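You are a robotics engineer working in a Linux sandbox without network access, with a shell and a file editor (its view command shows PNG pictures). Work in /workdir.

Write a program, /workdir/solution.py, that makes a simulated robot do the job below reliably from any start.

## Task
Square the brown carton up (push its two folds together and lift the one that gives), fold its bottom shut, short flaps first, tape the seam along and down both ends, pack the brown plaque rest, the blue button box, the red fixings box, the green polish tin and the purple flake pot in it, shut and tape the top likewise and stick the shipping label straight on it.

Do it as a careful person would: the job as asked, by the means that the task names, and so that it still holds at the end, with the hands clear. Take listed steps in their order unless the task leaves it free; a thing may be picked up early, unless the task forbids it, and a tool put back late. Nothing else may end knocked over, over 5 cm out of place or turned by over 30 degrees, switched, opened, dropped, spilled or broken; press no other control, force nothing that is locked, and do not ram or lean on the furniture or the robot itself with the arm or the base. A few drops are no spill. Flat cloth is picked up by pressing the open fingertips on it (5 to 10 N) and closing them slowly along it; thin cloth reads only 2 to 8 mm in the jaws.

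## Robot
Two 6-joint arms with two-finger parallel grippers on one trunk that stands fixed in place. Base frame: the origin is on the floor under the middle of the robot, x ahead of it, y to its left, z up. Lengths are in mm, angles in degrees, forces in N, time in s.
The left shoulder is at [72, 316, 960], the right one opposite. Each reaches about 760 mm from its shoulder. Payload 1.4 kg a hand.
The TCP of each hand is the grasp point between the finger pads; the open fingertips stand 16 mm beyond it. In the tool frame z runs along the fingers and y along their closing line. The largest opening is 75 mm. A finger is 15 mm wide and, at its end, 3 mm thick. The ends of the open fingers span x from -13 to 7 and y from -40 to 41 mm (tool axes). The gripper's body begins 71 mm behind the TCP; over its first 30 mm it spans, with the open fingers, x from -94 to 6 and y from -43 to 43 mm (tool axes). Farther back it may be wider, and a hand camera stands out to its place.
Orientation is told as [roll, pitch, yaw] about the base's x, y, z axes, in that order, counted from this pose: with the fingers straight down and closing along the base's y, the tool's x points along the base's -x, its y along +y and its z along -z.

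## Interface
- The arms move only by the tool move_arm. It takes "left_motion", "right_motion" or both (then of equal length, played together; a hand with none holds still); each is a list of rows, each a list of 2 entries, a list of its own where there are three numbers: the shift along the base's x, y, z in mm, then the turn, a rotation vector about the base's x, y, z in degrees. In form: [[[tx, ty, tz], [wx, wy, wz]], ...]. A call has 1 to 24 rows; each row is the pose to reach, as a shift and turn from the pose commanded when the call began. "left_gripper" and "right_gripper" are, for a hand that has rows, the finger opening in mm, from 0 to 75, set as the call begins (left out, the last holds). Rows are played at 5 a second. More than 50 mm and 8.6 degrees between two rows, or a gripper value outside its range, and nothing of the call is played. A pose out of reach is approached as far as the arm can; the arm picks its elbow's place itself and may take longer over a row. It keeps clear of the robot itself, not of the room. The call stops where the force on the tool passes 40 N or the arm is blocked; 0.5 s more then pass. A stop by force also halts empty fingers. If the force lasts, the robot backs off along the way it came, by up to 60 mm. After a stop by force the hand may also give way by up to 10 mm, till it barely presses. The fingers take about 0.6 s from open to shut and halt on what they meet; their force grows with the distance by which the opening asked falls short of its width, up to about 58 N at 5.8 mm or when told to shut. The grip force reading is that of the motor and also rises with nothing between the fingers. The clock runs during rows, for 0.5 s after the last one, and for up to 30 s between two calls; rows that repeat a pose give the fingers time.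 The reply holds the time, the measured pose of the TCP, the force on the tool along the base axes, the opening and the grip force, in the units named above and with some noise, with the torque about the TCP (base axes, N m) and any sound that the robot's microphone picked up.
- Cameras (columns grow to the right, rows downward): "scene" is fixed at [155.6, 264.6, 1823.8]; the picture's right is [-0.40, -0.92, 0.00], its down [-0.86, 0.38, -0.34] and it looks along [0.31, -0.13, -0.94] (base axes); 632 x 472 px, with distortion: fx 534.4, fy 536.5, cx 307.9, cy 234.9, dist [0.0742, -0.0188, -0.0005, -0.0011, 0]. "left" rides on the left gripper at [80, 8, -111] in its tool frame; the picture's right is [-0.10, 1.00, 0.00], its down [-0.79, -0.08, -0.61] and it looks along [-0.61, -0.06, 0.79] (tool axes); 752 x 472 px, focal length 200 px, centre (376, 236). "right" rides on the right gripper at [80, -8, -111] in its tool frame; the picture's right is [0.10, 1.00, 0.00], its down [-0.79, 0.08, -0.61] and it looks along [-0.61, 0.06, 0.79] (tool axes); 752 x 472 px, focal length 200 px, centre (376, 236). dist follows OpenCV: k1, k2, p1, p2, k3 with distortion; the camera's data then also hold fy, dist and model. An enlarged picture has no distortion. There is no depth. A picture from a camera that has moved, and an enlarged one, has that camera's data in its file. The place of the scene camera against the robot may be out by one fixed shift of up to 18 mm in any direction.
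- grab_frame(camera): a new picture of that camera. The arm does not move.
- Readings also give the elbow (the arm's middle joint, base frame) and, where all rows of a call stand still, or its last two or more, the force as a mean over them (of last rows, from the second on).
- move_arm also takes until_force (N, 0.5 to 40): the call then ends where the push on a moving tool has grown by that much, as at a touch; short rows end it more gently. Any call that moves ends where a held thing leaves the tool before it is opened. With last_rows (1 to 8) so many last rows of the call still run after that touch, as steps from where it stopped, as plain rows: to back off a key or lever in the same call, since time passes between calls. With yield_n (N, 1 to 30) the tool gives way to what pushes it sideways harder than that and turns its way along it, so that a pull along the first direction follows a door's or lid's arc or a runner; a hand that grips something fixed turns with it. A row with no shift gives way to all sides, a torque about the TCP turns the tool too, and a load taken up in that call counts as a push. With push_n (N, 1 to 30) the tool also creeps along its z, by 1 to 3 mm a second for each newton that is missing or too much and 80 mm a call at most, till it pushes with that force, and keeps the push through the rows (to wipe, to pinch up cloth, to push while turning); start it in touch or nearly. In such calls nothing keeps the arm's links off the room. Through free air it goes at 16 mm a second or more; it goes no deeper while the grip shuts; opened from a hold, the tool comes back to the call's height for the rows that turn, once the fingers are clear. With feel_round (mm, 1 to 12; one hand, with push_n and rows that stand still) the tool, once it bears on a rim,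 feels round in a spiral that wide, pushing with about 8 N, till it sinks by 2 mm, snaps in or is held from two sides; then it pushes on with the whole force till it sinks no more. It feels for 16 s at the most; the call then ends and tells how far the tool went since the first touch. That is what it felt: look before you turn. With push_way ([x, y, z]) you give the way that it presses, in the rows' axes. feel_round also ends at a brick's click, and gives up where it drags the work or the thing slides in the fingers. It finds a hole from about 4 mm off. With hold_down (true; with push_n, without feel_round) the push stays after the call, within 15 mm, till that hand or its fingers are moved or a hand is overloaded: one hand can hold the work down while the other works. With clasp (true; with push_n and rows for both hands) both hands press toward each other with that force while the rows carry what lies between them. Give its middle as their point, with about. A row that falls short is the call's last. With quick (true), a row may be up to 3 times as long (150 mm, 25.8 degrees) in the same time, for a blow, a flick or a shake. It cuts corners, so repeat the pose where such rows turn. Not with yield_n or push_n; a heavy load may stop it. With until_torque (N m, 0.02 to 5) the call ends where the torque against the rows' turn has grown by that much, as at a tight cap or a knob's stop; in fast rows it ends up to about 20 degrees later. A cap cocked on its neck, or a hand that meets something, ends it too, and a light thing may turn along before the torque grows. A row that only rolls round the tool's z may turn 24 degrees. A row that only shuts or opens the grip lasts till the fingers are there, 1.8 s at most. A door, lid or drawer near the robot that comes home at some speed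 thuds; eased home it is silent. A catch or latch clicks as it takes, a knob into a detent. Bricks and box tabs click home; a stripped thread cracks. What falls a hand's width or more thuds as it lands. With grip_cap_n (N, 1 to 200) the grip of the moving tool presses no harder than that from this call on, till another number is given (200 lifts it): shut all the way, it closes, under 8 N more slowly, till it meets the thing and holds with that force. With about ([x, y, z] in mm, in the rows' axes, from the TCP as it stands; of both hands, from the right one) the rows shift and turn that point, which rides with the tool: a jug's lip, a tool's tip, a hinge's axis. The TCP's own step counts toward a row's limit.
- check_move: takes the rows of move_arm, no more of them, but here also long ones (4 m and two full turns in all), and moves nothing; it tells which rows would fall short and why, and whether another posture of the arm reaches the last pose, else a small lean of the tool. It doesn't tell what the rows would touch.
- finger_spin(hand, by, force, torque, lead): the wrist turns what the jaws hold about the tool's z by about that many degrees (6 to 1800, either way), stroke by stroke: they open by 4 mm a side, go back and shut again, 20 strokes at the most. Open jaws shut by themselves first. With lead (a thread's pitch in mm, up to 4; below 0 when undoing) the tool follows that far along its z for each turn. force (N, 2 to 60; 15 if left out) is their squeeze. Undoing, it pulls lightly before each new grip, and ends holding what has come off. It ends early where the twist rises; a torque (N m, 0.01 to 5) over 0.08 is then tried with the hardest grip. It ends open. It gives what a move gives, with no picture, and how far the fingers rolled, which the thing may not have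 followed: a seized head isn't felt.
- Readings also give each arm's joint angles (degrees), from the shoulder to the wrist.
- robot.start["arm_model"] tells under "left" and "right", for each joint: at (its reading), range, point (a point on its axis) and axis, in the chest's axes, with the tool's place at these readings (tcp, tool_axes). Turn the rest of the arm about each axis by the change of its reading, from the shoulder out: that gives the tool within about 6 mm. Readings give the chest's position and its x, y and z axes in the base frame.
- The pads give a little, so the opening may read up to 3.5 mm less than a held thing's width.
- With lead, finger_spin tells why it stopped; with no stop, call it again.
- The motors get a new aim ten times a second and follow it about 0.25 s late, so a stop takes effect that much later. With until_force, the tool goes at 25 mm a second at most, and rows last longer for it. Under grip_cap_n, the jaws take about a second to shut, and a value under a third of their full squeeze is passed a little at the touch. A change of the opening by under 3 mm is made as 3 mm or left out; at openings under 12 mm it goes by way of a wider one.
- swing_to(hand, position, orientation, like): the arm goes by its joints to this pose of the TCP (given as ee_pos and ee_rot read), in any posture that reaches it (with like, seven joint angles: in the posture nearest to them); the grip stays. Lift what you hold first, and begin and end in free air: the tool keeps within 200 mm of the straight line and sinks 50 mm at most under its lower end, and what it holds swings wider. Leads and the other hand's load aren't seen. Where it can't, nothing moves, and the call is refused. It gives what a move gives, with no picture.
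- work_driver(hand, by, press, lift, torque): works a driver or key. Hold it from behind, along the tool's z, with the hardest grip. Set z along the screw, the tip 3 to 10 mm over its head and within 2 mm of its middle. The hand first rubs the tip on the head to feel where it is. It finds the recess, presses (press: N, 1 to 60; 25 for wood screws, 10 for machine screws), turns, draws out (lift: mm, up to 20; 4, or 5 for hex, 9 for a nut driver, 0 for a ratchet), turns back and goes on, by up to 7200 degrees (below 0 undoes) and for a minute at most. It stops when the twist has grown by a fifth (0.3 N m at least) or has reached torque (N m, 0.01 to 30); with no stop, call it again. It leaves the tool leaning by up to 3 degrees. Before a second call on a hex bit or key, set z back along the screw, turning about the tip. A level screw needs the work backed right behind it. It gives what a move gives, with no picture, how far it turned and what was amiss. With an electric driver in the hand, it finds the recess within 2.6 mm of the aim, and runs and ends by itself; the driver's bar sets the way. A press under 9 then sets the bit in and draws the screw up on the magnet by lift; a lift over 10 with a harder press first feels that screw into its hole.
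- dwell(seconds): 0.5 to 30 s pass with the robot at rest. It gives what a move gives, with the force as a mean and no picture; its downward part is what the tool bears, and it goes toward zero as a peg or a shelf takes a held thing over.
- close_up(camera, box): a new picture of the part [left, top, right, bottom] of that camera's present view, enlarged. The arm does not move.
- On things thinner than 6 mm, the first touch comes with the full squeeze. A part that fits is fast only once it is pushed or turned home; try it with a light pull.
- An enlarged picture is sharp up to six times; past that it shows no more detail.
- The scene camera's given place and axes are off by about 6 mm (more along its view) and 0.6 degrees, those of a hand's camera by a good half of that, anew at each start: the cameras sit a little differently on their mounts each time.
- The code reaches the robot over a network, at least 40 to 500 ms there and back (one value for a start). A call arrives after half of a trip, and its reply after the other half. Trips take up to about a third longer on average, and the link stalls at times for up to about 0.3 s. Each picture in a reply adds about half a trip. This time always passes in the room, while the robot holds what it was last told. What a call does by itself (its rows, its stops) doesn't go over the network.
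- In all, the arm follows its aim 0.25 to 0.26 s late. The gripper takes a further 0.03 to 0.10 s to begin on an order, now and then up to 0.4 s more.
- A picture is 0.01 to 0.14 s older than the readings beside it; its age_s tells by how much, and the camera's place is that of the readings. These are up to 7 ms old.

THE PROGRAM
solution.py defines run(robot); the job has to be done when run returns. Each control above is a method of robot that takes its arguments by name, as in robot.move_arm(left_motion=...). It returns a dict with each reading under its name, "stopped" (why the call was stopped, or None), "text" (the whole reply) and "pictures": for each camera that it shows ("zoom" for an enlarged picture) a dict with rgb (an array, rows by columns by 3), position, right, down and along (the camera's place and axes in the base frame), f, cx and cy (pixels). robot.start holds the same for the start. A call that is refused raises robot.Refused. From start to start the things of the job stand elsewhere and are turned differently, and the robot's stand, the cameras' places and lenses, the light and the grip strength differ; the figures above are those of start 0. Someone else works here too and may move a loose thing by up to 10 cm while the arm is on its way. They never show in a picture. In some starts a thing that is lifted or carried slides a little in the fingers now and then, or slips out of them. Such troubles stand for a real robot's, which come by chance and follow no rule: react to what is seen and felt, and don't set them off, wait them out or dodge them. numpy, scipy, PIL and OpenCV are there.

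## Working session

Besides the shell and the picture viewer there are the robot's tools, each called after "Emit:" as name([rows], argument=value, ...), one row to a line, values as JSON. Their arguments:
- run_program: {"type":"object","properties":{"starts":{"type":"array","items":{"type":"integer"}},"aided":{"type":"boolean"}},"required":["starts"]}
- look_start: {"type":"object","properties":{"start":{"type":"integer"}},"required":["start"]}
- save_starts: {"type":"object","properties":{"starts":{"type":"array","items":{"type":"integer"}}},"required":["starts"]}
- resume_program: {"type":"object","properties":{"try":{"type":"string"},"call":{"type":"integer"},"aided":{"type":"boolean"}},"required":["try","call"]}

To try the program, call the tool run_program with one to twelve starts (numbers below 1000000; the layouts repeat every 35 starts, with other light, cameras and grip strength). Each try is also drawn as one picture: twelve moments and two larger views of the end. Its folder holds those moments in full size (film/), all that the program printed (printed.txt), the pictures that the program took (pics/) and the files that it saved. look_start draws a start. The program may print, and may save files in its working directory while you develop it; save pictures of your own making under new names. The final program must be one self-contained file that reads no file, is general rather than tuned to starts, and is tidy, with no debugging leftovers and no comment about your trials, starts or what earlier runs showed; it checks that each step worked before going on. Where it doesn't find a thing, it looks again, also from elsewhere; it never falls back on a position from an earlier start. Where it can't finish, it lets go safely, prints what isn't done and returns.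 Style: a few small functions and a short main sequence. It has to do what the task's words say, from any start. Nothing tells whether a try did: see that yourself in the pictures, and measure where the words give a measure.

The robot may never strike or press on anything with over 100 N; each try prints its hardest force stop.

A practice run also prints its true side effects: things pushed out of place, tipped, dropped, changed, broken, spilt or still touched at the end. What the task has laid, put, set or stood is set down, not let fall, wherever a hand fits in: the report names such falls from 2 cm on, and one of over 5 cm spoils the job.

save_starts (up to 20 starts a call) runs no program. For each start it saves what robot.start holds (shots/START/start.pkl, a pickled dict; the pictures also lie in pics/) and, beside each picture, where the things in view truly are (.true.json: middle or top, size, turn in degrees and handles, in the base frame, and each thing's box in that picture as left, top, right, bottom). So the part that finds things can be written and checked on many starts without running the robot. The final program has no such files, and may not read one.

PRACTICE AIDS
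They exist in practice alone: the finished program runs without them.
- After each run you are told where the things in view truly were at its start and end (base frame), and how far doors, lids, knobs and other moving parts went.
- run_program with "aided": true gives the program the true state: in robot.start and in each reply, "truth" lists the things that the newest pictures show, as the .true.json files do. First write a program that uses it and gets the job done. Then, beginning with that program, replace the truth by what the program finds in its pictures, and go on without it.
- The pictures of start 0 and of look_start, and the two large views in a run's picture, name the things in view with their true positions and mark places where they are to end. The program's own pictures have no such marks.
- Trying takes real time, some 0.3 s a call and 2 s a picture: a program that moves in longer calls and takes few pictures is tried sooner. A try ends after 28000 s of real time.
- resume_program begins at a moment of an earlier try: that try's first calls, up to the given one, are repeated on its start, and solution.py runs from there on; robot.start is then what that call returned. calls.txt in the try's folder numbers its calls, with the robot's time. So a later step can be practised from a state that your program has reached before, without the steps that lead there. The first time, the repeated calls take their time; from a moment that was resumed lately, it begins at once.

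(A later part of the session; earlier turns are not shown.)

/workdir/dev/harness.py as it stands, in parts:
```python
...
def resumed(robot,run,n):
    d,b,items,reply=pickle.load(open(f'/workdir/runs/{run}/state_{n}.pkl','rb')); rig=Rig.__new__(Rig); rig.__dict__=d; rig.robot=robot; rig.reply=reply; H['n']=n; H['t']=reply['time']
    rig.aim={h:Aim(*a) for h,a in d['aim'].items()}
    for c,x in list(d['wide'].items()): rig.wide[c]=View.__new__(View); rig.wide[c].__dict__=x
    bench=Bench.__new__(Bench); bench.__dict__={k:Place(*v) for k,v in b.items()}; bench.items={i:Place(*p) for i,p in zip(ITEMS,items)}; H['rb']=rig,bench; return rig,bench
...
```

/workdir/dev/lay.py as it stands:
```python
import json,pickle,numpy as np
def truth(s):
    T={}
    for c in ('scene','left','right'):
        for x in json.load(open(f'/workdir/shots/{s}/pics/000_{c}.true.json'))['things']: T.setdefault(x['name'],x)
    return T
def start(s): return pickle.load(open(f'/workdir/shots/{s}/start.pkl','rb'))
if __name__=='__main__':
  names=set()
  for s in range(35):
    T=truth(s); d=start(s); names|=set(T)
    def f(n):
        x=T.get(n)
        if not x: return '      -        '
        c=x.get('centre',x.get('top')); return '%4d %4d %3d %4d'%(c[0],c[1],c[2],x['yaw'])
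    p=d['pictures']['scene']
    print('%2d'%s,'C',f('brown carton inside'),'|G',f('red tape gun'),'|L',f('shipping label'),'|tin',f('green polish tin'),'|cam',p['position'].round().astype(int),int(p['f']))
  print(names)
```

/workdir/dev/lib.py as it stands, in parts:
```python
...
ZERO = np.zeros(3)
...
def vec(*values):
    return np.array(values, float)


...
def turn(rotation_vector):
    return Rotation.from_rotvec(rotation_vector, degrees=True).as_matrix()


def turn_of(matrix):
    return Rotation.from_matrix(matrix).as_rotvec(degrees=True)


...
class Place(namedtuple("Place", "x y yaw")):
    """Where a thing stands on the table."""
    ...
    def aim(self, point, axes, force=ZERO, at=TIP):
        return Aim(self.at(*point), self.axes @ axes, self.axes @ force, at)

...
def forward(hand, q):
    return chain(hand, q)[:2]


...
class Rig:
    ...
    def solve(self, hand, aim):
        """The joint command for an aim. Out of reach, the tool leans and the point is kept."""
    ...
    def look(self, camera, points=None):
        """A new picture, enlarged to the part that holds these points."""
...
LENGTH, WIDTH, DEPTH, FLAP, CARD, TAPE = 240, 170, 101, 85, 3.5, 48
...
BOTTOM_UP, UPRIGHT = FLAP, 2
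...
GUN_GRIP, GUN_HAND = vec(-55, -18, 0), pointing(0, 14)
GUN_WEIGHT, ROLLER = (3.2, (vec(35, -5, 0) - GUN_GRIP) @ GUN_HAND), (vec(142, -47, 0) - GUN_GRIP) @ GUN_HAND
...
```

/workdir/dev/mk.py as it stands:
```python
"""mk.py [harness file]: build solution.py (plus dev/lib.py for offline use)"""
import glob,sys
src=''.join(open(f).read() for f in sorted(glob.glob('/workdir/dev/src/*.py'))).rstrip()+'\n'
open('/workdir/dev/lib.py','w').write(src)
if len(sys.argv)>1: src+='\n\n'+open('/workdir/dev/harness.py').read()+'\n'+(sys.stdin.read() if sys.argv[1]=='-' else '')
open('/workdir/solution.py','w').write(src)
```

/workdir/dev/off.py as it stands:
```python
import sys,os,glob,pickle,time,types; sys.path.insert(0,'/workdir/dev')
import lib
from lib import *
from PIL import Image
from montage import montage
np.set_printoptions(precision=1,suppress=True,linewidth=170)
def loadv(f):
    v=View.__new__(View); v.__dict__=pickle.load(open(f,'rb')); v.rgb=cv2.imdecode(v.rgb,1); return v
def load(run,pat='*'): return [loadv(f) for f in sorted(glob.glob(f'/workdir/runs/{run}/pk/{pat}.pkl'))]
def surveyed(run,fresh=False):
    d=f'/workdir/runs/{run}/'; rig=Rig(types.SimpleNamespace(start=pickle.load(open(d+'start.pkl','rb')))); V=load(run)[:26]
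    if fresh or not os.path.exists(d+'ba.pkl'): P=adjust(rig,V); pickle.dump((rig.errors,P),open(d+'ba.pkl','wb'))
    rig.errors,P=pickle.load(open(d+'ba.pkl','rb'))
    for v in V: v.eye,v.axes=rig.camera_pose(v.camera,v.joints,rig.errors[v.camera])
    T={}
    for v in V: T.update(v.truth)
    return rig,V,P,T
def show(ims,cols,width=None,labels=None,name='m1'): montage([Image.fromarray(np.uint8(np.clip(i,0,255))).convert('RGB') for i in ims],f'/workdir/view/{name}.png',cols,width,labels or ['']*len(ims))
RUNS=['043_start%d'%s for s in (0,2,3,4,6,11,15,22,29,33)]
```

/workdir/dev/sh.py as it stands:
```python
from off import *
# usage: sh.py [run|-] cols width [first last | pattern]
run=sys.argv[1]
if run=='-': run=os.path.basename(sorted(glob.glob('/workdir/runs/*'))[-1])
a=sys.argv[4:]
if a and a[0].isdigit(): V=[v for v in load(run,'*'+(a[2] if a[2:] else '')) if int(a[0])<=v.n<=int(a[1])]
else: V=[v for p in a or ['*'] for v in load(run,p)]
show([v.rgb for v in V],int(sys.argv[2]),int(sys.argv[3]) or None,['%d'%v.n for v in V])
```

```bash
cd /workdir; ./L . | cut -c1-210
```

```text
## 055_start29
== 268 t628 real 124 bring
== 268 t628 real 124 fold_short_flaps
    . 269 t631 fold_short_flaps:897 l [406 166 148] e[-3  4 -4] F[3 2 0] w0 r [ 404 -145  148] e[-3 -3 -4] F[ 2 -2  0] w0
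   snap 270  true [417   0 792] yaw -92 tilt 90 bt1 lb89 lt-22 rb89 rt-23 rw89
    . 271 t635 fold_short_flaps:898 l [408  92  55] e[ 0 -6 -1] F[-1 -1  3] w0 r [410 -70  55] e[3 9 0] F[-2  2  4] w0
   snap 272  true [416   0 792] yaw -92 tilt 90 bb90 fb90 lb89 lt137 rb89 rt135 rw89
    . 273 t658 fold_short_flaps:899
    . 274 t661 fold_short_flaps:900 l [409 166 186] e[ 0  1 -3] F[-3 -1  0] w0 r [ 410 -145  185] e[ 3  0 -4] F[ 1  0 -1] w0
   snap 275  true [416   0 792] yaw -92 tilt 90 bt1 lb89 lt83 rb89 rt82 rw89
    . 276 t664 stand_back:506 l [323 289 290] e[ 3 -1  0] F[1 0 0] w0 r [ 324 -287  287] e[ 4  3 -3] F[1 0 1] w0
   snap 277  true [416   0 792] yaw -92 tilt 90 bt1 lt83 rt82 rw89
SEE 280 t664 carton 85 [409.4  11.5  -0.3] off [1.7 1.7 0. ] s0.89 cpu3 true [416   0 792] yaw -92 tilt 90 bt1 lt83 rt82 rw89
== 280 t664 real 184 bring
    . 281 t672 slide:840 l [406 159  90] e[-4  4 -2] F[-1 -2  1] w0 r [ 404 -134   91] e[-4 -2 -1] F[ 0 -1  2] w0
    . 282 t675 slide:841 l [498  88  91] e[ 1  1 -1] F[-6  1  0] w0 r [319 -86  90] e[-4  1 -2] F[ 2  0 -1] w0
    . 283 t677 slide:842 l [529 122 153] e[-4 -1  1] F[ 7 -1  1] w0 r [ 298 -115  160] e[11  8  8] F[-1  0 -2] w0
    . 284 t680 stand_back:506 l [319 287 291] e[-1 -3  1] F[1 1 1] w0 r [ 321 -290  289] e[ 1  0 -1] F[-2  1 -3] w0
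SEE 287 t680 carton 0 [408.3  -1.1 -41.2] off [-1.7 -1.1  3.8] s0.82 cpu1 true [414 -11 792] yaw -133 tilt 90 bt1 lt83 rt82 rw89
    . 288 t686 slide:840 l [321  75  83] e[-6  5 -9] F[0 0 2] w0 r [489 -73  93] e[-1 -1  1] F[-1  0  2] w0
    . 289 t691 slide:841 l [387  30  93] e[-3 -1  1] F[-2  2  1] w0 r [ 431 -142   89] e[ 1 -1 -3] F[-2  0  1] w0
    . 290 t692 slide:842 l [386  75 155] e[ 7 -5  3] F[ 1  0 -2] w0 r [ 446 -186  149] e[ 5  4 -3] F[ 1 -1 -2] w0
    . 291 t695 stand_back:506 l [319 289 290] e[-1 -1  0] F[ 0  0 -2] w0 r [ 325 -287  291] e[5 3 1] F[2 0 0] w0
SEE 294 t695 carton 0 [410.6 -52.7 -74.3] off [0.6 2.3 2.7] s0.92 cpu1 yaw -165 tilt 90 bt1 rb89 rt82 rw89
== 294 t695 real 210 fold_long_flaps
    . 295 t701 fold_long_flaps:916 l [376  45 161] e[-7 -2 -1] F[-1  0  0] w0 r [ 436 -154  159] e[-3 -1 -3] F[ 4 -1  0] w0
   snap 296  true [416 -65 792] yaw -165 tilt 90 bb90 bt1 fb90 lt83 rt82
    . 297 t702 fold_long_flaps:917 l [384  10 158] e[-8 -1 -1] F[-4  8  4] w0 r [ 425 -120  155] e[-4 -2 -5] F[  4 -10   3] w0
   snap 298  true [415 -65 792] yaw -165 tilt 90 bb90 bt17 fb90 ft19 lt83 rt82 rw89
    . 299 t705 fold_long_flaps:919 l [385   4 155] e[-9 -2 -2] F[-5 16  8] w0 r [ 422 -113  151] e[-5 -1 -6] F[  1 -21  10] w0
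   snap 300  true [416 -65 792] yaw -165 tilt 90 bb90 bt22 fb90 ft24 lt83 rt83 rw89
    . 301 t707 fold_long_flaps:919 l [387   0 154] e[-7 -6 -3] F[-2  7  5] w0 r [ 420 -102  146] e[ -8  10 -11] F[ 3 -8  2] w0
   snap 302  true [415 -63 792] yaw -165 tilt 90 bb90 bt29 fb90 ft38 lt86 rt86 rw89
    . 303 t710 fold_long_flaps:919 l [387  -3 152] e[-7 -9 -5] F[-2  7  4] w0 r [417 -97 143] e[-10  15 -14] F[ 2 -6  3] w0
   snap 304  true [415 -63 792] yaw -165 tilt 90 bb90 bt32 fb90 ft45 lt87 rt86 rw89
    . 305 t712 fold_long_flaps:924 l [396 -26 104] e[-7  0 -4] F[-1  2 10] w0 r [413 -80 105] e[-5  0 -4] F[ 0 -2  6] w0
   snap 306  true [415 -63 792] yaw -165 tilt 90 bb90 bt90 fb90 ft89 lt90 rb89 rt90
    . 307 t721 fold_long_flaps:925
    . 308 t723 fold_long_flaps:926 l [400 -62 101] e[-3  1 -8] F[ 0  0 13] w0
   snap 309  true [414 -61 792] yaw -165 tilt 90 bb90 bt88 fb90 ft90 lt90 rt90 rw89
    . 310 t727 fold_long_flaps:927 r [ 322 -340  291] e[2 2 1] F[ 1 -1  1] w0
   snap 311  true [414 -61 792] yaw -165 tilt 90 bb90 bt88 fb90 ft90 lt90 rt90 rw89
SEE 313 t727 carton 90 [408.9 -49.4 -73.7] off [-1.7  3.3  0.6] s1.02 cpu2 true [414 -61 792] yaw -165 tilt 90 bb90 bt88 fb90 ft90 lt90 rt90 rw89
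== 313 t727 real 251 take_gun
    . 314 t733 take_gun:941 r [ 457 -323  211] e[ 3  1 -3] F[-4  0  0] w55
SEE 316 t733 tape gun lying [ 508.6 -308.2   -3. ] off [-1.7  0.  -0.8] s1.84 cpu1
    . 317 t737 take_gun:944 r [ 453 -321   45] e[1 2 1] F[0 0 1] w55
    . 318 t739 take_gun:945 r [ 454 -322   45] e[2 1 1] F[ 0 -1  2] w22
    . 319 t741 take_gun:947 r [ 459 -323  245] e[6 0 1] F[ 0  0 -4] w22
    . 320 t744 run_tape:973 r [ 575 -245  145] e[  8 -25  -7] F[-1  0 -2] w22
   snap 321  true [414 -61 792] yaw -165 tilt 90 bb90 bt88 fb90 ft90 lt90 rt90
    . 322 t746 run_tape:973 r [ 568 -230  148] e[  2 -10  -4] F[-2  3 -5] w22
   snap 323  true [414 -61 792] yaw -165 tilt 90 bb90 bt88 fb90 ft90 lt90 rt90
    . 324 t748 run_tape:974 r [562  -6 153] e[4 0 6] F[-3  0 -3] w22
   snap 325  true [414 -61 792] yaw -165 tilt 90 bb90 bt88 fb90 ft90 lt90 rt90
    . 326 t751 run_tape:975 l [399 -61 101] e[-3 -1 -8] F[ 3 -4 11] w0 r [558  -8  65] e[ 3 -1  8] F[-1  0 -3] w22
   snap 327  true [414 -61 792] yaw -165 tilt 90 bb90 bt88 fb90 ft90 lt90 rt90
  NOTE 328 ['heard: rip']
    . 328 t754 run_tape:976 l [406 -57 103] e[ 5  3 -6] F[-6 -6 12] w0 r [537 -11  90] e[-2  0 -7] F[11  0 -5] w22
   snap 329  true [414 -60 792] yaw -165 tilt 90 bb90 bt88 fb90 ft90 lt90 rt90
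  NOTE 330 ['heard: rip']
    . 330 t758 run_tape:977 l [400 -60 101] e[-2  0 -8] F[ 3 -2 11] w0 r [502 -21 117] e[45 14 -2] F[3 0 2] w22
   snap 331  true [414 -60 792] yaw -165 tilt 90 bb90 bt90 fb90 ft90 lt90 rt90
  NOTE 332 ['heard: rip']
    . 332 t760 run_tape:977 l [400 -60 101] e[-2  0 -8] F[ 3 -2 13] w0 r [466 -35 116] e[ 9  1 -3] F[4 0 2] w22
   snap 333  true [414 -60 792] yaw -165 tilt 90 bb90 bt90 fb90 ft90 lt90 rt90
  NOTE 334 ['heard: rip']
    . 334 t763 run_tape:978 l [375  -2 102] e[-10   3  -7] F[-2  5 17] w0
   snap 335  true [413 -60 792] yaw -165 tilt 90 bb90 bt90 ft90 lt90 rt90 rw89
  NOTE 336 ['heard: rip, rip']
    . 336 t766 run_tape:979 l [376  -2 102] e[-10   2  -7] F[-1  5 16] w0 r [351 -64 117] e[77 24 24] F[2 1 3] w22
   snap 337  true [413 -60 792] yaw -165 tilt 90 bb90 bt90 ft90 lt90 rt90 rw89
  NOTE 338 ['heard: rip']
    . 338 t770 run_tape:979 l [376  -2 102] e[-10   2  -7] F[-1  5 16] w0 r [274 -92  94] e[-1 -4  1] F[ 0  1 -2] w22
   snap 339  true [413 -60 792] yaw -165 tilt 90 bb90 bt90 ft90 lt90 rt90 rw89
    . 340 t771 run_tape:979 l [376  -2 102] e[-10   2  -7] F[-1  4 15] w0 r [273 -92  87] e[-2 -3 -6] F[ 1 -1 -3] w22
   snap 341  true [413 -60 792] yaw -165 tilt 90 bb90 bt90 ft90 lt90 rt90 rw89
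  NOTE 342 ["right hand out of reach, approached as far as the arm can: row 1 (row 1: the arm would meet the robot's body; short by 5.0 mm and 3.0 degrees)"]
    . 342 t773 run_tape:981 l [372  -6 102] e[-14  -2  -7] F[ 4  3 15] w0 r [282 -92  91] e[ 3 -4 44] F[-1 -2 -6] w22
   snap 343  true [413 -60 792] yaw -165 tilt 90 bb90 bt90 ft90 lt90 rt90 rw89
    . 344 t774 run_tape:981 l [372  -6 102] e[-13  -2  -7] F[ 3  4 16] w0 r [284 -86  99] e[ 5  1 52] F[-4 -1 -4] w22
   snap 345  true [413 -60 792] yaw -165 tilt 90 bb90 bt90 ft90 lt90 rt90 rw89
  NOTE 346 ['heard: snap']
    . 346 t777 run_tape:982 l [379  -3 103] e[-6  1 -6] F[-6  1 15] w0 r [ 216 -102  167] e[-43  -9  30] F[ 0  0 -5] w22
   snap 347  true [413 -60 792] yaw -165 tilt 90 bb90 bt90 ft90 lt90 rt90 rw89
    . 348 t780 run_tape:983 l [407 100 190] e[22  5  1] F[ 0 -1 -2] w0 r [ 526 -225  184] e[-41  -5  32] F[-2  1 -5] w22
   snap 349  true [414 -59 792] yaw -165 tilt 90 bb90 bt90 ft90 lt90 rt90
== 349 t780 real 343 return_gun
    . 350 t784 return_gun:953 r [ 438 -323  294] e[-17   1  50] F[-1  0 -6] w22
    . 351 t786 return_gun:954 r [ 430 -323  123] e[-24   1  54] F[ 0 -1 -3] w22
    . 352 t787 return_gun:955 r [ 438 -324   99] e[-17   0  53] F[-1  0 -3] w22
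    . 353 t788 return_gun:957 r [ 431 -324   91] e[-24   0  47] F[ 0  0 -3] w22
    . 354 t790 return_gun:958 r [ 435 -325   91] e[-20  -1  47] F[ 0  0 -1] w55
    . 355 t792 return_gun:959 r [ 445 -326  260] e[-10  -2  46] F[-2  0 -1] w55
    . 356 t795 stand_back:506 l [337 289 294] e[17 -1  4] F[-1  0 -2] w0 r [ 306 -295  335] e[-14  -5  45] F[2 0 1] w55
SEE 361 t797 carton taped [408.9 -48.8 -72.9] off [0.  0.6 0.8] s1.00 cpu3 true [414 -59 792] yaw -165 tilt 90 bt90 ft90 rt90 rw89
== 361 t797 real 362 taped
    . 362 t804 take_label:1115 r [ 392 -397  213] e[-7 69 13] F[0 0 1] w24
   snap 363  true [414 -59 792] yaw -165 tilt 90 ft90 rt90 rw89 | shipping l [ 463 -480  830] y-92 t0 | label feed [ 489 -481  792] y-92 t0
    . 364 t807 take_label:1115 r [ 396 -468  200] e[-2 -2  0] F[0 0 1] w24
   snap 365  true [414 -59 792] yaw -165 tilt 90 bt90 ft90 rt90 | shipping l [ 463 -480  830] y-92 t0 | label feed [ 489 -481  792] y-92 t0
SEE 367 t807 label 0 [ 469.4 -466.5   -0.1] off [ 0.6 -0.6  0. ] s2.98 cpu1 true [463.0, -480.0, 830.0] yaw -92.0 tilt 0
    . 368 t810 take_label:1117 r [ 388 -462   95] e[-3  4 -1] F[-1  0  2] w24
   snap 369  true [414 -59 792] yaw -165 tilt 90 bt90 fb90 ft90 | shipping l [ 463 -480  830] y-92 t0 | label feed [ 489 -481  792] y-92 t0
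    . 370 t812 take_label:1118 r [ 425 -461   96] e[-3  5  0] F[-2  2  1] w24
   snap 371  true [414 -59 792] yaw -165 tilt 90 bt90 fb90 ft90 | shipping l [ 463 -480  830] y-92 t0 | label feed [ 489 -481  792] y-92 t0
    . 372 t815 take_label:1119 r [ 430 -464  103] e[1 3 7] F[-3 -1  5] w0
   snap 373  true [414 -59 792] yaw -165 tilt 90 bt90 fb90 ft90 | shipping l [ 470 -482  840] y-91 t0 | label feed [ 489 -481  792] y-92 t0
    . 374 t818 take_label:1120 r [ 438 -467  157] e[ 29  -1 -73] F[ 0  1 -1] w0
   snap 375  true [414 -59 792] yaw -165 tilt 90 bt90 fb90 ft90 | shipping l [ 468 -484  866] y-92 t41 | label feed [ 489 -481  792] y-92 t0
    . 376 t822 take_label:1120 r [ 416 -469  217] e[  6  -3 -13] F[ 0  1 -2] w0
   snap 377  true [414 -59 792] yaw -165 tilt 90 bt90 ft90 lt90 | shipping l [ 443 -486  923] y-93 t45 | label feed [ 489 -481  792] y-92 t0
    . 378 t823 take_label:1120 r [ 410 -469  229] e[ 1 -3 -1] F[ 2  0 -2] w0
   snap 379  true [414 -59 792] yaw -165 tilt 90 bt90 ft90 lt90 | shipping l [ 437 -486  934] y-93 t45 | label feed [ 489 -481  792] y-92 t0
    . 380 t827 stick_label:1132 l [425  31 166] e[-2  4 -1] F[-1  1  2] w0 r [ 406 -428  259] e[  18 -328   62] F[ 0 -1  1] w0
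   snap 381  true [414 -59 792] yaw -165 tilt 90 bb90 bt90 ft90 lb89 lt90 rt90 | shipping l [ 434 -444  965] y-90 t45
    . 382 t830 stick_label:1132 l [426  31 166] e[-1  4 -1] F[-2  0  2] w0 r [ 386 -100  196] e[-3  0 -1] F[ 0 -1  1] w0
   snap 383  true [414 -59 792] yaw -165 tilt 90 bb90 bt90 ft90 lt90 rt90 rw89 | shipping l [ 428 -106  907] y-75 t39
    . 384 t834 stick_label:1133 r [ 387 -101  134] e[ 4  1 17] F[1 0 2] w0
   snap 385  true [414 -59 792] yaw -165 tilt 90 bt90 fb90 ft90 lt90 rb89 rt90 rw89 | shipping l [ 437 -104  861] y-75 t17
    . 386 t835 stick_label:1133 r [ 383 -102  117] e[1 0 0] F[ 0 -2  4] w0
   snap 387  true [414 -59 792] yaw -165 tilt 90 bt90 fb90 ft90 lt90 rb89 rt90 rw89 | shipping l [ 435 -105  853] y-75 t1
    . 388 t839 stick_label:1134 l [437 -87 103] e[-3 -3 -6] F[-1  1 10] w0
   snap 389  true [414 -59 792] yaw -166 tilt 90 bt90 fb90 ft90 lt90 rb89 rt90 rw89 | shipping l [ 435 -106  853] y-75 t0
    . 390 t841 stick_label:1135 r [ 385 -101  122] e[2 1 1] F[ 1  0 -3] w12
   snap 391  true [414 -59 792] yaw -166 tilt 90 bt90 fb90 ft90 lb89 lt90 rt90 rw89 | shipping l [ 434 -106  852] y-75 t0
    . 392 t843 stick_label:1136 r [ 352 -109  133] e[2 4 6] F[ 1  1 -2] w12
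   snap 393  true [414 -59 792] yaw -166 tilt 90 bt90 fb90 ft90 lb89 lt90 rt90 rw89 | shipping l [ 433 -106  846] y-75 t0
    . 394 t845 stick_label:1137 r [ 307 -123  170] e[0 2 3] F[-1 -1  0] w12
   snap 395  true [414 -59 792] yaw -166 tilt 90 bt90 fb90 ft90 lb89 lt90 rt90 rw89 | shipping l [ 433 -106  846] y-75 t0
    . 396 t847 stick_label:1139 l [413 -89 104] e[-4  3 -5] F[0 0 9] w0
   snap 397  true [414 -60 792] yaw -166 tilt 90 bb90 bt90 fb90 ft90 lt90 rt90 rw89 | shipping l [ 433 -106  846] y-75 t0
    . 398 t850 stick_label:1139 l [391 -99 104] e[-4 -1 -5] F[-2  2  8] w0
   snap 399  true [414 -60 792] yaw -166 tilt 90 bt90 fb90 ft90 lt90 rb89 rt90 rw89 | shipping l [ 433 -106  845] y-75 t0
    . 400 t852 stick_label:1139 l [ 374 -104  104] e[-2  0 -5] F[ 0  1 10] w0
   snap 401  true [414 -60 792] yaw -166 tilt 90 bt90 fb90 ft90 lt90 rb89 rt90 rw89 | shipping l [ 433 -106  845] y-75 t0
    . 402 t856 stick_label:1139 l [460 -77 103] e[-5 -1 -6] F[0 0 9] w0
   snap 403  true [414 -59 792] yaw -166 tilt 90 bt90 fb90 ft90 lb89 lt90 rt90 rw89 | shipping l [ 433 -106  845] y-75 t0
    . 404 t858 stick_label:1140 l [435  26 164] e[ 7 -1 -3] F[ 2 -1 -1] w0
   snap 405  true [414 -60 792] yaw -166 tilt 90 bb90 bt90 ft90 lt90 rt90 rw89 | shipping l [ 433 -106  845] y-75 t0
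    . 406 t861 stand_back:506 l [389 206 248] e[ 69 -84 -42] F[ 1  0 -1] w0 r [ 327 -228  215] e[  7  62 -75] F[-2  0 -1] w12
   snap 407  true [414 -60 792] yaw -166 tilt 90 bt90 fb90 ft90 rb89 rt90 rw89 | shipping l [ 433 -106  845] y-75 t0
    . 408 t864 stand_back:506 l [321 286 290] e[ 1 -4  0] F[2 0 1] w0 r [ 322 -293  290] e[ 2 -3  0] F[-1  1 -2] w12
   snap 409  true [414 -60 792] yaw -166 tilt 90 bt90 ft90 rt90 rw89 | shipping l [ 433 -106  845] y-75 t0 | label feed [ 489 -481  792] y-92 t0
== 409 t864 real 449 end
11:49:43
```

```bash
cd /workdir/dev; python sh.py - 3 520 '329*' '339*' '345*' '357*' '375*' '409*'; cat dry.py
```

```text
"""kinematic dry run over the layouts: worst IK miss and clearance per primitive"""
from off import *
import lay,inspect,collections
def tp(T,n):
    x=T[n]; p=Place(*x['centre'][:2],x['yaw'])
    if n=='brown carton': p=p.moved(85,0,90)
    if n in('packing board','shipping label','label feeder'): p=p.moved(0,0,90)
    return p
def hand_pts(h,q,w):
    p,R,O,A=chain(h,q); s=SIDE[h]
    P=[(x,y*k,z) for k in (1,-1) for x,y,z in ((7,w/2+23,-53),(-50,w/2+16,-35),(-95,w/2+23,-55),(-94,43,-73),(-94,43,-88),(6,43,-73),(6,43,-88))]+[(87+a,8*s+b,-124+c) for a in(-14,14) for b in(-14,14) for c in(-14,14)]
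    P=np.array(P)@R.T+p; n=s*A[4]
    return np.r_[np.c_[P,np.zeros(len(P))],[[*(O[5]+n*k),29] for k in (0,65)],[[*(p+R@vec(-44,0,-115)),28]],[[*O[3],30]]]
def boxd(P,pl,sx,sy,z0,z1):
    d=(P[:,:3]-pl.at(z=(z0+z1)/2))@pl.axes; e=abs(d)-vec(sx,sy,z1-z0)/2
    return (np.linalg.norm(np.maximum(e,0),axis=1)+np.minimum(e.max(1),0)-P[:,3]).min()
def cyld(P,c,r,z1):
    e=np.c_[np.hypot(*(P[:,:2]-c[:2]).T)-r,P[:,2]-z1]; return (np.linalg.norm(np.maximum(e,0),axis=1)+np.minimum(e.max(1),0)-P[:,3]).min()
class Dry(Rig):
    fake=0
    def call(s,c,**k): return dict(text='',stopped=None)
    def width(s,h): return s.fake
    def solve(s,h,aim):
        q=Rig.solve(s,h,aim); L=s.load[h]; s.load[h]=(0,ZERO); q0=Rig.solve(s,h,aim._replace(force=ZERO)) if aim.force.any() or L[0] else q; s.load[h]=L
        p,R=s.true_pose(h,q0); s.note('lean',-np.linalg.norm(turn_of(R@aim.axes.T)),h[0]); s.note('miss',-np.linalg.norm(p+R@aim.at-aim.point),h[0]); return q0
    def note(s,k,v,what):
        o=s.res[s.stage].get(k)
        if o is None or v<o[0]: s.res[s.stage][k]=(v,what)
    def play(s,paths,grip=None,rest=0,**k):
        for h,path in paths.items():
            if grip is not None: s.w[h]=grip
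            for g in path:
                for q in np.linspace(s.joints[h],g,2+int(abs(g-s.joints[h]).max()/8))[1:]:
                    P=hand_pts(h,q,s.w[h]); P[:,2]-=740
                    for n,f in s.obs.items():
                        if n not in s.skip: s.note('gap',f(P),h[0]+':'+n[:9])
                s.joints[h]=g
def dry(n,only=None):
    T=lay.truth(n); rig=Dry(types.SimpleNamespace(start=lay.start(n))); rig.res=collections.defaultdict(dict); rig.w={'left':0,'right':0}; rig.skip=set()
    b=Bench.__new__(Bench); b.carton=tp(T,'brown carton') if 'brown carton' in T else Place(450,20,0); b.label=tp(T,'shipping label'); b.board=b.label.moved(45,72); b.gun=b.label.moved(43,157); b.items={i:tp(T,i.name) for i in ITEMS}; b.plan()
    ob=tp(T,'order board') if 'order board' in T else Place(*np.mean([p[:2] for p in b.items.values()],0),b.items[ITEMS[0]].yaw)
    rig.obs={'table':lambda P:(P[:,2]-P[:,3]).min(),'oboard':lambda P:boxd(P,ob,200,320,0,15),'roll':lambda P:cyld(P,b.gun.at(39,10),55,73),'roller':lambda P:cyld(P,b.gun.at(135,-35),25,73),'handle':lambda P:boxd(P,b.gun.moved(-92,-18),121,21,0,58),
      'feeder':lambda P:boxd(P,b.label.moved(14),142,120,0,91),'plate':lambda P:boxd(P,Place(0,0,0),280,800,100,160)}
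    for i,p in b.items.items(): rig.obs[i.name]=lambda P,i=i,p=p:boxd(P,p,i.length,i.width,0,15+i.height)
    def st(name,f,*a,skip=(),back=True):
        if only and not any(o in name for o in only): return
        rig.stage=name; rig.skip=set(skip); f(rig,*a)
        if back: stand_back(rig,b.spot.y)
    rig.stage='_'; stand_back(rig,b.spot.y)
    def fake(rig,name,shapes,guess,*a,**k): return list(shapes)[-1],guess
    lib.locate=fake
    def dn(rig,item,place,_f=draw_nearer):
        _f(rig,item,place); a=.3*item.length; h=min((place.moved(e*a) for e in(1,-1)),key=from_shoulder); d,di=from_shoulder(h); way=np.interp(d,(520,700),(55,130))-10
        th=wrap(np.degrees(np.arctan2(place.y-h.y,place.x-h.x))-di); th=2*np.degrees(np.arctan(np.tan(np.radians(th/2))*np.exp(-way*a/(a*a+(.33*item.length)**2))))
        new=h._replace(yaw=di).moved(-way,0,th).moved(a); rig.nd=getattr(rig,'nd',{}); rig.nd[item]=rig.nd.get(item,0)+1; rig.note('drag',-rig.nd[item],''); lib.locate=lambda *a,**k:(0,new)
    lib.draw_nearer=dn
    st('drag',drag_flat,b.carton,b.flat); base=b.flat.moved(0,85); st('prise',prise,base); st('overbend',overbend,base,18,b.spot,5); b.carton=b.spot
    st('turn1',stand_bottom_up,b)
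    for fl,k in ((BOTTOM_UP,'B'),(UPRIGHT,'U')):
        lib.locate=fake; b.carton=b.spot
        st('short'+k,fold_short_flaps,b,fl); st('bring'+k,bring,b,fl,OPEN,b.taping); b.carton=b.taping; st('long'+k,fold_long_flaps,b,fl,back=False); rig.fake=21
        st('gun'+k,take_gun,b,back=False); st('tape'+k,run_tape,b.carton.moved(yaw=90),fl+105,skip=('roll','roller','handle'),back=False); st('ret'+k,return_gun,b)
        if k=='B':
            st('upright',stand_upright,b); b.carton=b.spot; st('spread',spread_flaps,b.spot)
            for i in sorted(ITEMS,key=lambda i:np.hypot(b.items[i].x-60,b.items[i].y-300)):
                rig.fake=i.width; del rig.obs[i.name]; rig.obs['carton']=lambda P:min(boxd(P,b.spot,177,247,0,191),boxd(P,b.spot,170,320,150,185)); lib.locate=fake
                st('take '+i.name[:4],take_item,b,i,back=False)
                for j,(x,y,sx,sy,z) in enumerate(((85,0,4,240,191),(-85,0,4,240,191),(0,120,170,4,108),(0,-120,170,4,108))): rig.obs['wall%d'%j]=lambda P,a=(b.spot.moved(x,y),sx,sy,0,z):boxd(P,*a)
                def flapd(P):
                    d=P[:,:3]-b.spot.at(); u=np.c_[abs(d[:,1])-120,d[:,2]-106]; t=np.clip(u@vec(sin(35),cos(35)),0,85); sg=np.where((u@vec(-cos(35),sin(35))<0)&(t>0)&(t<85),-1,1)
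                    return (sg*np.linalg.norm(u-t[:,None]*vec(sin(35),cos(35)),axis=1)-P[:,3]+1e3*((abs(d[:,0])>90)|(u[:,0]>60))).min()
                rig.obs['flap']=flapd
                st('put '+i.name[:4],put_item,b.spot,i,30,skip=['carton'])
                for j in ['carton','flap']+['wall%d'%j for j in range(4)]: del rig.obs[j]
    st('label',stick_label,b); del rig.res['_']
    return dict(rig.res)
def verbose(n,only):
    mv=Rig.move; sw=Rig.swing
    def rep(s,f):
        s.res[s.stage]={}; f(); r=s.res[s.stage]
        if r['lean'][0]<-4 or r['gap'][0]<10:
            h={'l':'left','r':'right'}[r['lean' if r['lean'][0]<-4 else 'gap'][1][0]]; P=hand_pts(h,s.joints[h],s.w[h]); P[:,2]-=740; o=[f for k,f in s.obs.items() if k[:9]==r['gap'][1][2:]][0]
            print(n,s.stage,h[0],s.aim[h].point.round(),'q',s.joints[h].round(),'lean %d gap %d %s pt%d'%(r['lean'][0],*r['gap'],np.argmin([o(P[i:i+1]) for i in range(len(P))])))
    def move(s,left=(),right=(),**k):
        for i in range(max(len(left),len(right))): rep(s,lambda:mv(s,left[i:i+1],right[i:i+1],**k))
    Dry.move=move; Dry.swing=lambda s,**k:rep(s,lambda:sw(s,**k)); dry(n,only)
if sys.argv[1:] and sys.argv[1].isdigit(): verbose(int(sys.argv[1]),sys.argv[2:])
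elif __name__=='__main__':
    from multiprocessing import Pool
    R=Pool(2).starmap(dry,[(n,sys.argv[1:]) for n in range(35)])
    for st in R[0]:
        out='%-10s'%st
        for k,lim in (('gap',12),('lean',-3),('miss',-2),('drag',0)):
            L=sorted((r[st][k][0],n,r[st][k][1]) for n,r in enumerate(R) if k in r[st] and r[st][k][0]<lim)
            if L: out+=' | %s(%d): '%(k,len(L))+' '.join('%d#%d%s'%x for x in L[:4])
        print(out)
```

View /workdir/view/m1.png

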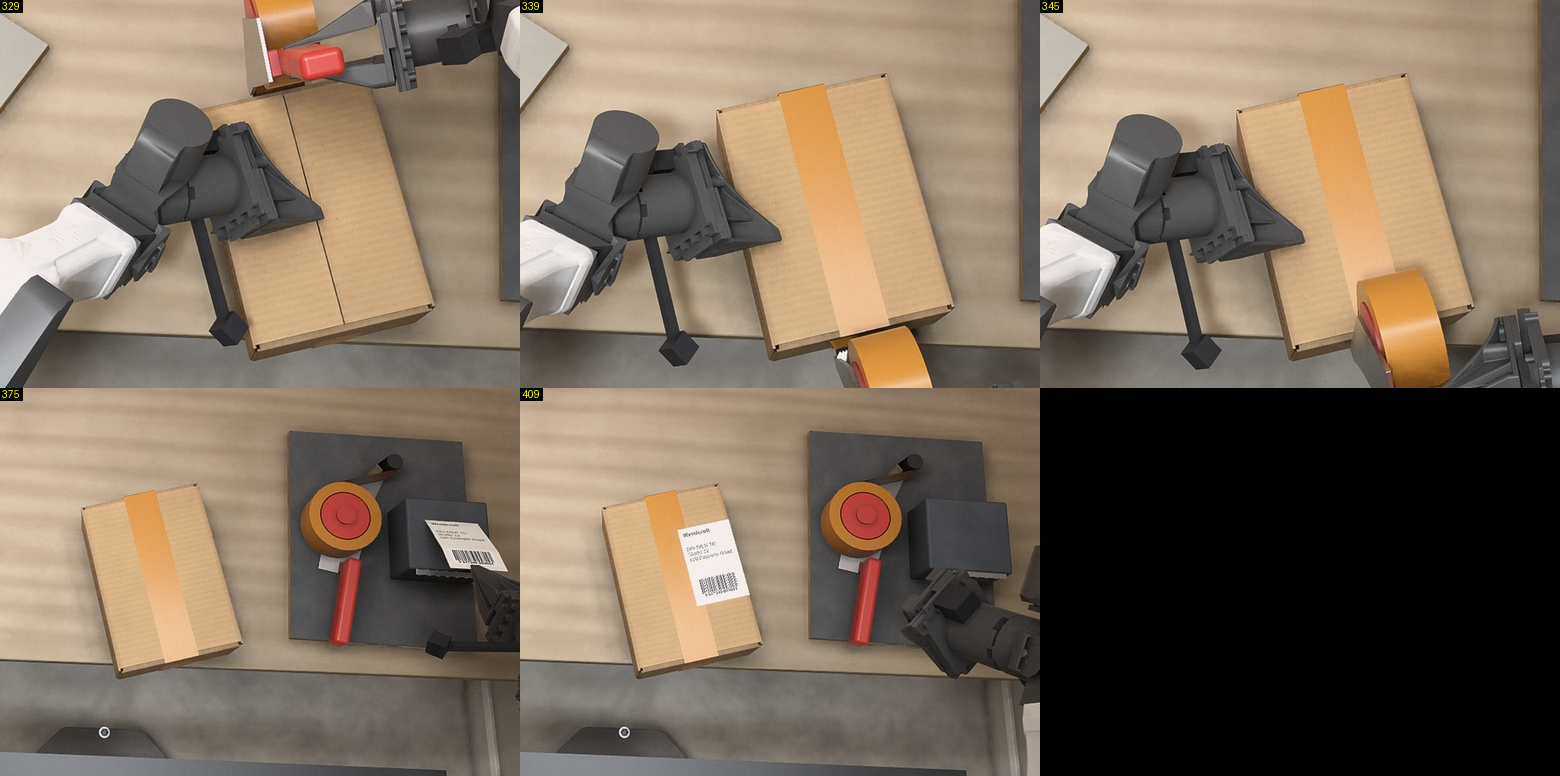

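View /workdir/runs/055_start29/film.png

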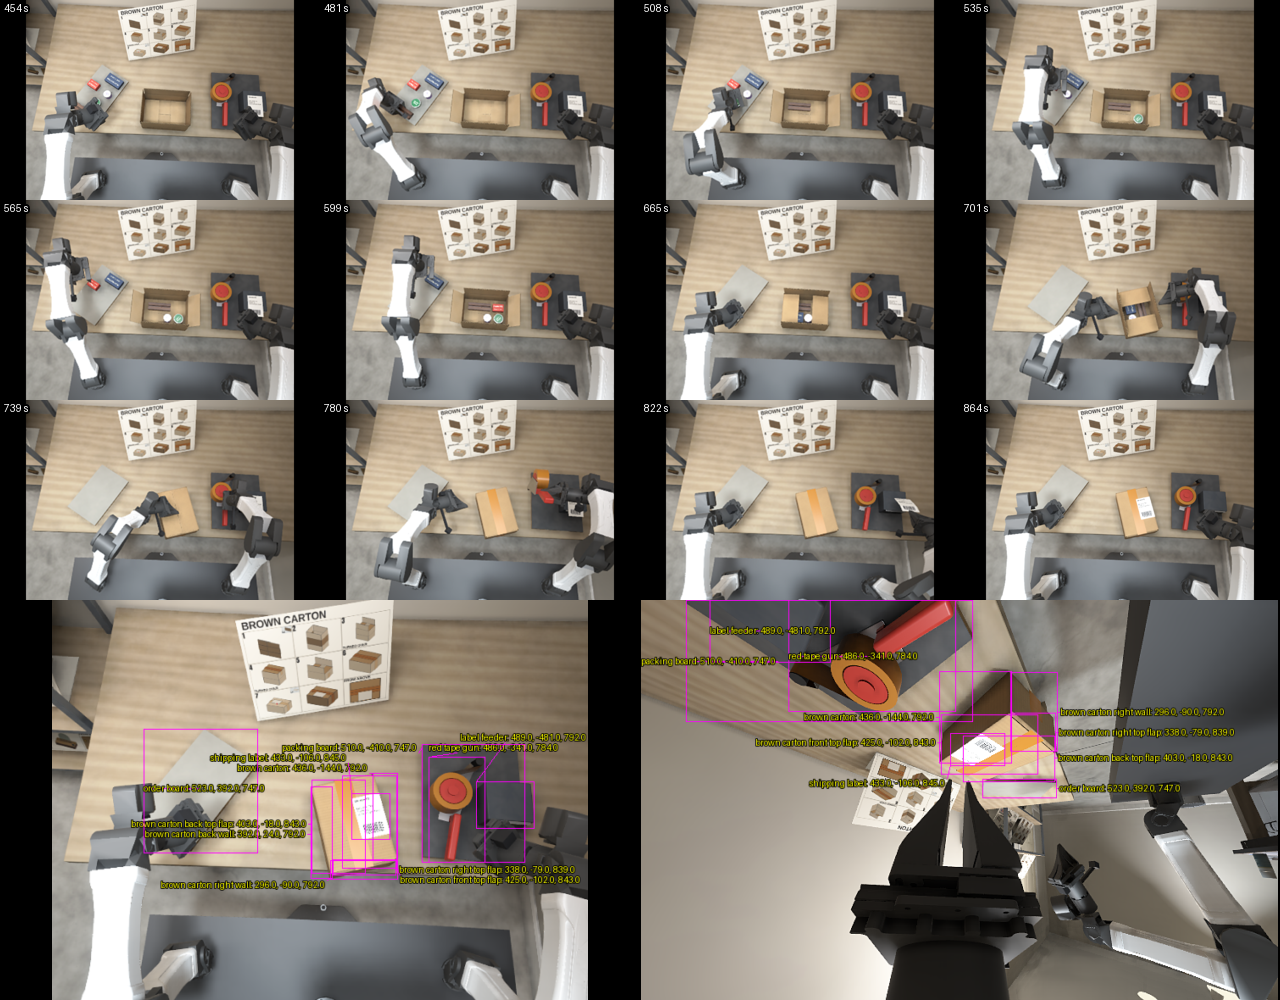

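```bash
cd /workdir; python - <<'E'
import json,glob
d=json.load(open(glob.glob('shots/29/pics/*scene*.true.json')[0]))
for x in (d if isinstance(d,list) else d.get('things',d)):
    if any(w in x['name'] for w in('label','inside','gun')) or x['name']=='brown carton': print(x)
E
```

```text
{'name': 'brown carton', 'centre': [428.0, 80.0, 742.0], 'size': [240.0, 101.0, 4.0], 'yaw': -85.0, 'tilt': 0, 'foot_top_z': [740.0, 743.0]}
{'name': 'brown carton inside', 'top': [383.0, 76.0, 828.0], 'size': [228.0, 158.0], 'yaw': -85.0}
{'name': 'shipping label', 'centre': [463.0, -480.0, 830.0], 'size': [76.0, 114.0, 0.0], 'yaw': -92.0, 'tilt': 0, 'foot_top_z': [829.0, 831.0], 'box': [522, 225, 558, 254]}
{'name': 'label feeder', 'centre': [489.0, -481.0, 792.0], 'size': [120.0, 118.0, 75.0], 'yaw': -92.0, 'tilt': 0, 'foot_top_z': [755.0, 830.0], 'box': [500, 214, 568, 267]}
{'name': 'red tape gun', 'centre': [511.0, -325.0, 784.0], 'size': [307.0, 125.0, 58.0], 'yaw': -2.0, 'tilt': 0, 'foot_top_z': [755.0, 813.0], 'handles': [[417.0, -339.0, 784.0]], 'box': [434, 171, 492, 298]}
```

```bash
cd /workdir/dev; python mk.py - <<'E'
def main(robot):
    rig,bench=resumed(robot,'053_start29',290)
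    top=UPRIGHT+DEPTH+4; wall=135
    def row(aim):
        q=rig.solve('right',aim); p,r=forward('right',q); tcp,tool=rig.sent['right']; return [(p-tcp).tolist(),turn_of(r@tool.T).tolist()],q,p
    for y in (-110,-55,0):
      for yaw in (5,13,20):
        for x in (410,430,450,470):
            seam=Place(x,y,yaw)
            def roller(x,z,slope,force=ZERO): return seam.aim((x,0,top+z),turn(90*X)@turn(-slope*Z)@GUN_HAND,force,ROLLER)
            R=[row(a) for a in (roller(-wall,18,38),roller(-wall,-14,38,8*X),roller(-wall,-37,38,8*X),roller(-wall,-60,38,8*X),roller(-wall,-60,60,8*X),roller(-wall-22,-60,60))]
            t=robot.check_move(right_motion=[r[0] for r in R])['text']
            print(y,yaw,x,R[3][1].round(),R[3][2].round(),t.replace('\n',' ')[:130])
    rig.look('scene',vec((800,-120,30),(800,130,30),(900,-120,200),(900,130,200)))
E
```

```text
(no output)
```

Emit:
resume_program(try="053_start29", call=290, aided=true)

```text
start 29: the program ran to its end; ended at 707 s after 37 calls; force stops 0; side effects: none; picture: runs/056_start29/film.png
truly, at the start (base frame, mm): brown carton middle [428.0, 80.0, 742.0], turned -85.0 degrees; brown plaque rest middle [417.0, 469.0, 767.0], turned 58.0 degrees; brown carton inside top [383.0, 76.0, 828.0], turned -85.0 degrees; blue button box middle [598.0, 305.0, 769.0], turned 58.0 degrees; red fixings box middle [570.0, 422.0, 770.0], turned 58.0 degrees; green polish tin middle [460.0, 396.0, 766.0], turned 58.0 degrees; purple flake pot middle [512.0, 334.0, 774.0], turned 58.0 degrees; shipping label middle [463.0, -480.0, 830.0], turned -92.0 degrees; label feeder middle [489.0, -481.0, 792.0], turned -92.0 degrees; packing board middle [510.0, -410.0, 747.0], turned -92.0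 degrees; red tape gun middle [511.0, -325.0, 784.0], turned -2.0 degrees; brown carton right bottom flap middle [357.0, -133.0, 745.0], turned to -0.0 degrees (shut 90.0, open 0.0); brown carton back bottom flap middle [350.0, -98.0, 752.0], turned to 0.0 degrees (shut 90.0, open 0.0); brown carton right wall middle [447.0, -125.0, 745.0], turned to 2.0 degrees (shut 90.0, open 0.0); brown carton back wall middle [444.0, -89.0, 752.0], turned to 178.0 degrees (shut 90.0, open 0.0); order board middle [522.0, 392.0, 747.0], turned 58.0 degrees
truly, at the end (base frame, mm): brown carton middle [436.0, -150.0, 792.0], turned -166.0 degrees; brown plaque rest middle [456.0, -94.0, 759.0], turned -166.0 degrees; brown carton inside top [415.0, -65.0, 748.0], turned -166.0 degrees; blue button box middle [464.0, -26.0, 761.0], turned -166.0 degrees; purple flake pot middle [386.0, -44.0, 765.0], turned -112.0 degrees; shipping label middle [463.0, -480.0, 830.0], turned -92.0 degrees; brown carton front top flap middle [436.0, -149.0, 886.0], turned to 0.7 degrees (shut 90.0, open 0.0); brown carton right top flap middle [338.0, -85.0, 845.0], turned to 82.0 degrees (shut 90.0, open 0.0); brown carton back top flap middle [394.0, 18.0, 886.0], turned to 1.1 degrees (shut 90.0, open 0.0); brown carton right wall middle [296.0, -95.0, 792.0], turned to 89.9 degrees (shut 90.0, open 0.0); red tape gun middle [510.0, -323.0, 784.0], turned -4.0 degrees; label feeder middle [489.0, -481.0, 792.0], turned -92.0 degrees; order board middle [523.0, 392.0, 747.0], turned 58.0 degrees; brown carton left top flap middle [491.0, -46.0, 844.0], turned to 83.3 degrees (shut 90.0, open 0.0); packing board middle [510.0, -410.0, 747.0], turned -92.0 degrees; brown carton back wall middle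 [393.0, 19.0, 792.0], turned to 90.1 degrees (shut 90.0, open 0.0)
truly, parts that move: brown carton right bottom flap turns from 90 (shut) to 0 (open) degrees: -0 at the start, -0 to -0 on the way, -0 at the end; brown carton back bottom flap turns from 90 (shut) to 0 (open) degrees: 0 at the start, 0 to 0 on the way, 0 at the end; brown carton right wall turns from 90 (shut) to 0 (open) degrees: 2 at the start, 2 to 89.9 on the way, 89.9 at the end; brown carton back wall turns from 90 (shut) to 0 (open) degrees: 178 at the start, 90.1 to 178 on the way, 90.1 at the end; brown carton front top flap turns from 90 (shut) to 0 (open) degrees: 0.7 at the start, 0.7 to 0.7 on the way, 0.7 at the end; brown carton right top flap turns from 90 (shut) to 0 (open) degrees: 82 at the start, 82 to 82 on the way, 82 at the end; brown carton back top flap turns from 90 (shut) to 0 (open) degrees: 1.1 at the start, 1.1 to 1.1 on the way, 1.1 at the end; brown carton left top flap turns from 90 (shut) to 0 (open) degrees: 83.3 at the start, 83.3 to 83.3 on the way, 83.3 at the end
```

```bash
cd /workdir; ./L . | cut -c1-210; ls runs/056*/pics; ls view
```

```text
## 056_start29
-110 5 410 [ -7.  -6. 169.  18.   7.  24.] [ 161. -145.  929.] right hand would fall short: row 1, 2, 3, 4, 5 (row 1: the arm would meet the robot's body; short by 76.0 mm and 36.0 degrees; ano
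-110 5 430 [ -6.  -6. 169.   4.   9.  38.] [ 181. -143.  928.] right hand would fall short: row 4 (row 4: the arm would meet the robot's body; short by 22.0 mm and 1.0 degrees; another posture 
-110 5 450 [ -5.  -4. 169. -10.  10.  50.] [ 201. -142.  928.] right hand would fall short: row 4 (row 4: the arm would meet the robot's body; short by 8.0 mm and 0.0 degrees; another posture o
-110 5 470 [ -4.  -0. 168. -21.  11.  59.] [ 222. -140.  927.] every row is in reach
-110 13 410 [-19.  24. 152.  65.  16. -34.] [ 169. -176.  922.] right hand would fall short: row 1, 2, 3, 4, 5, 6 (row 1: the arm would meet the robot's body; short by 69.0 mm and 35.0 degrees; 
-110 13 430 [-17.  24. 148.  65.  14. -31.] [ 189. -176.  923.] right hand would fall short: row 1, 2, 3, 4, 5 (row 1: the arm would meet the robot's body; short by 53.0 mm and 29.0 degrees; ano
-110 13 450 [-15.  25. 143.  66.  13. -29.] [ 208. -177.  925.] right hand would fall short: row 1, 2, 3, 4, 5 (row 1: the arm would meet the robot's body; short by 36.0 mm and 21.0 degrees; ano
-110 13 470 [-14.  27. 139.  66.  11. -26.] [ 228. -177.  926.] right hand would fall short: row 1, 2, 3, 4 (row 1: the arm would meet the robot's body; short by 16.0 mm and 10.0 degrees; anothe
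-110 20 410 [-24.  31. 142.  77.  28. -44.] [ 175. -206.  921.] right hand would fall short: row 1, 2, 3, 4, 5, 6 (row 1: the arm would meet the robot's body; short by 54.0 mm and 27.0 degrees; 
-110 20 430 [-22.  32. 138.  79.  25. -43.] [ 195. -206.  921.] right hand would fall short: row 1, 2, 3, 4, 5 (row 1: the arm would meet the robot's body; short by 41.0 mm and 23.0 degrees; ano
-110 20 450 [-20.  33. 134.  80.  23. -40.] [ 214. -205.  922.] right hand would fall short: row 1, 2, 3, 4, 5 (row 1: the arm would meet the robot's body; short by 27.0 mm and 15.0 degrees; ano
-110 20 470 [-18.  33. 130.  79.  21. -37.] [ 233. -202.  923.] right hand would fall short: row 2, 3, 4, 5 (row 2: the arm would meet the robot's body; short by 40.0 mm and 11.0 degrees; anothe
-55 5 410 [  8.  -3. 169. -20.  11.  62.] [ 180. -111.  933.] every row is in reach
-55 5 430 [ 11.  -4. 169. -33.  18.  78.] [203. -97. 939.] every row is in reach
-55 5 450 [ 12.  -0. 169. -46.  22.  87.] [222. -90. 941.] every row is in reach
-55 5 470 [ 13.   6. 169. -59.  24.  93.] [239. -86. 940.] every row is in reach
-55 13 410 [  3.  -5. 169.  -6.   9.  47.] [ 169. -124.  928.] right hand would fall short: row 4 (row 4: the arm would meet the robot's body; short by 11.0 mm and 0.0 degrees; another posture 
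-55 13 430 [  4.  -2. 169. -19.  11.  57.] [ 189. -120.  927.] every row is in reach
-55 13 450 [  4.   2. 165. -18.  11.  57.] [ 208. -120.  928.] every row is in reach
-55 13 470 [  3.   5. 159. -13.  10.  53.] [ 228. -121.  928.] every row is in reach
-55 20 410 [ -5.  22. 148.  59.  10. -23.] [ 179. -150.  926.] right hand would fall short: row 1, 2, 3, 4, 5 (row 1: joint 4 at its end (1 is at the shoulder); short by 132.0 mm and 66.0 degre
-55 20 430 [ -5.  24. 143.  61.  10. -22.] [ 198. -151.  927.] right hand would fall short: row 1, 2, 3, 4, 5 (row 1: joint 4 at its end (1 is at the shoulder); short by 118.0 mm and 63.0 degre
-55 20 450 [ -5.  26. 138.  63.  10. -22.] [ 218. -151.  927.] right hand would fall short: row 1, 3, 4 (row 1: joint 4 at its end (1 is at the shoulder); short by 106.0 mm and 60.0 degrees; an
-55 20 470 [ -4.  28. 133.  65.  10. -21.] [ 238. -152.  928.] right hand would fall short: row 1 (row 1: joint 4 at its end (1 is at the shoulder); short by 90.0 mm and 54.0 degrees; another p
0 5 410 [ 41.  -7. 169. -52.  51. 109.] [192.  -7. 957.] every row is in reach
0 5 430 [ 36.   1. 169. -62.  48. 109.] [209. -14. 955.] every row is in reach
0 5 450 [ 33.  10. 169. -74.  45. 109.] [224. -21. 949.] every row is in reach
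0 5 470 [ 31.  19. 169. -86.  45. 109.] [234. -23. 937.] every row is in reach
0 13 410 [ 22.  -1. 169. -47.  23.  89.] [190. -65. 943.] every row is in reach
0 13 430 [ 21.   6. 169. -58.  24.  93.] [206. -63. 940.] every row is in reach
0 13 450 [ 20.  14. 169. -72.  25.  97.] [220. -62. 936.] every row is in reach
0 13 470 [ 19.  19. 167. -78.  26.  99.] [236. -62. 934.] every row is in reach
0 20 410 [ 14.   2. 169. -36.  14.  70.] [181. -94. 928.] every row is in reach
0 20 430 [ 12.   5. 164. -31.  13.  67.] [200. -94. 928.] every row is in reach
0 20 450 [ 11.   8. 158. -20.  11.  59.] [218. -95. 928.] every row is in reach
0 20 470 [ 10.  11. 152. -10.  10.  53.] [237. -97. 929.] every row is in reach
== 291 t697 real 13 end
11:50:53
333_zoom.json
333_zoom.png
370_zoom.json
370_zoom.png
m1.png
m2.png
```

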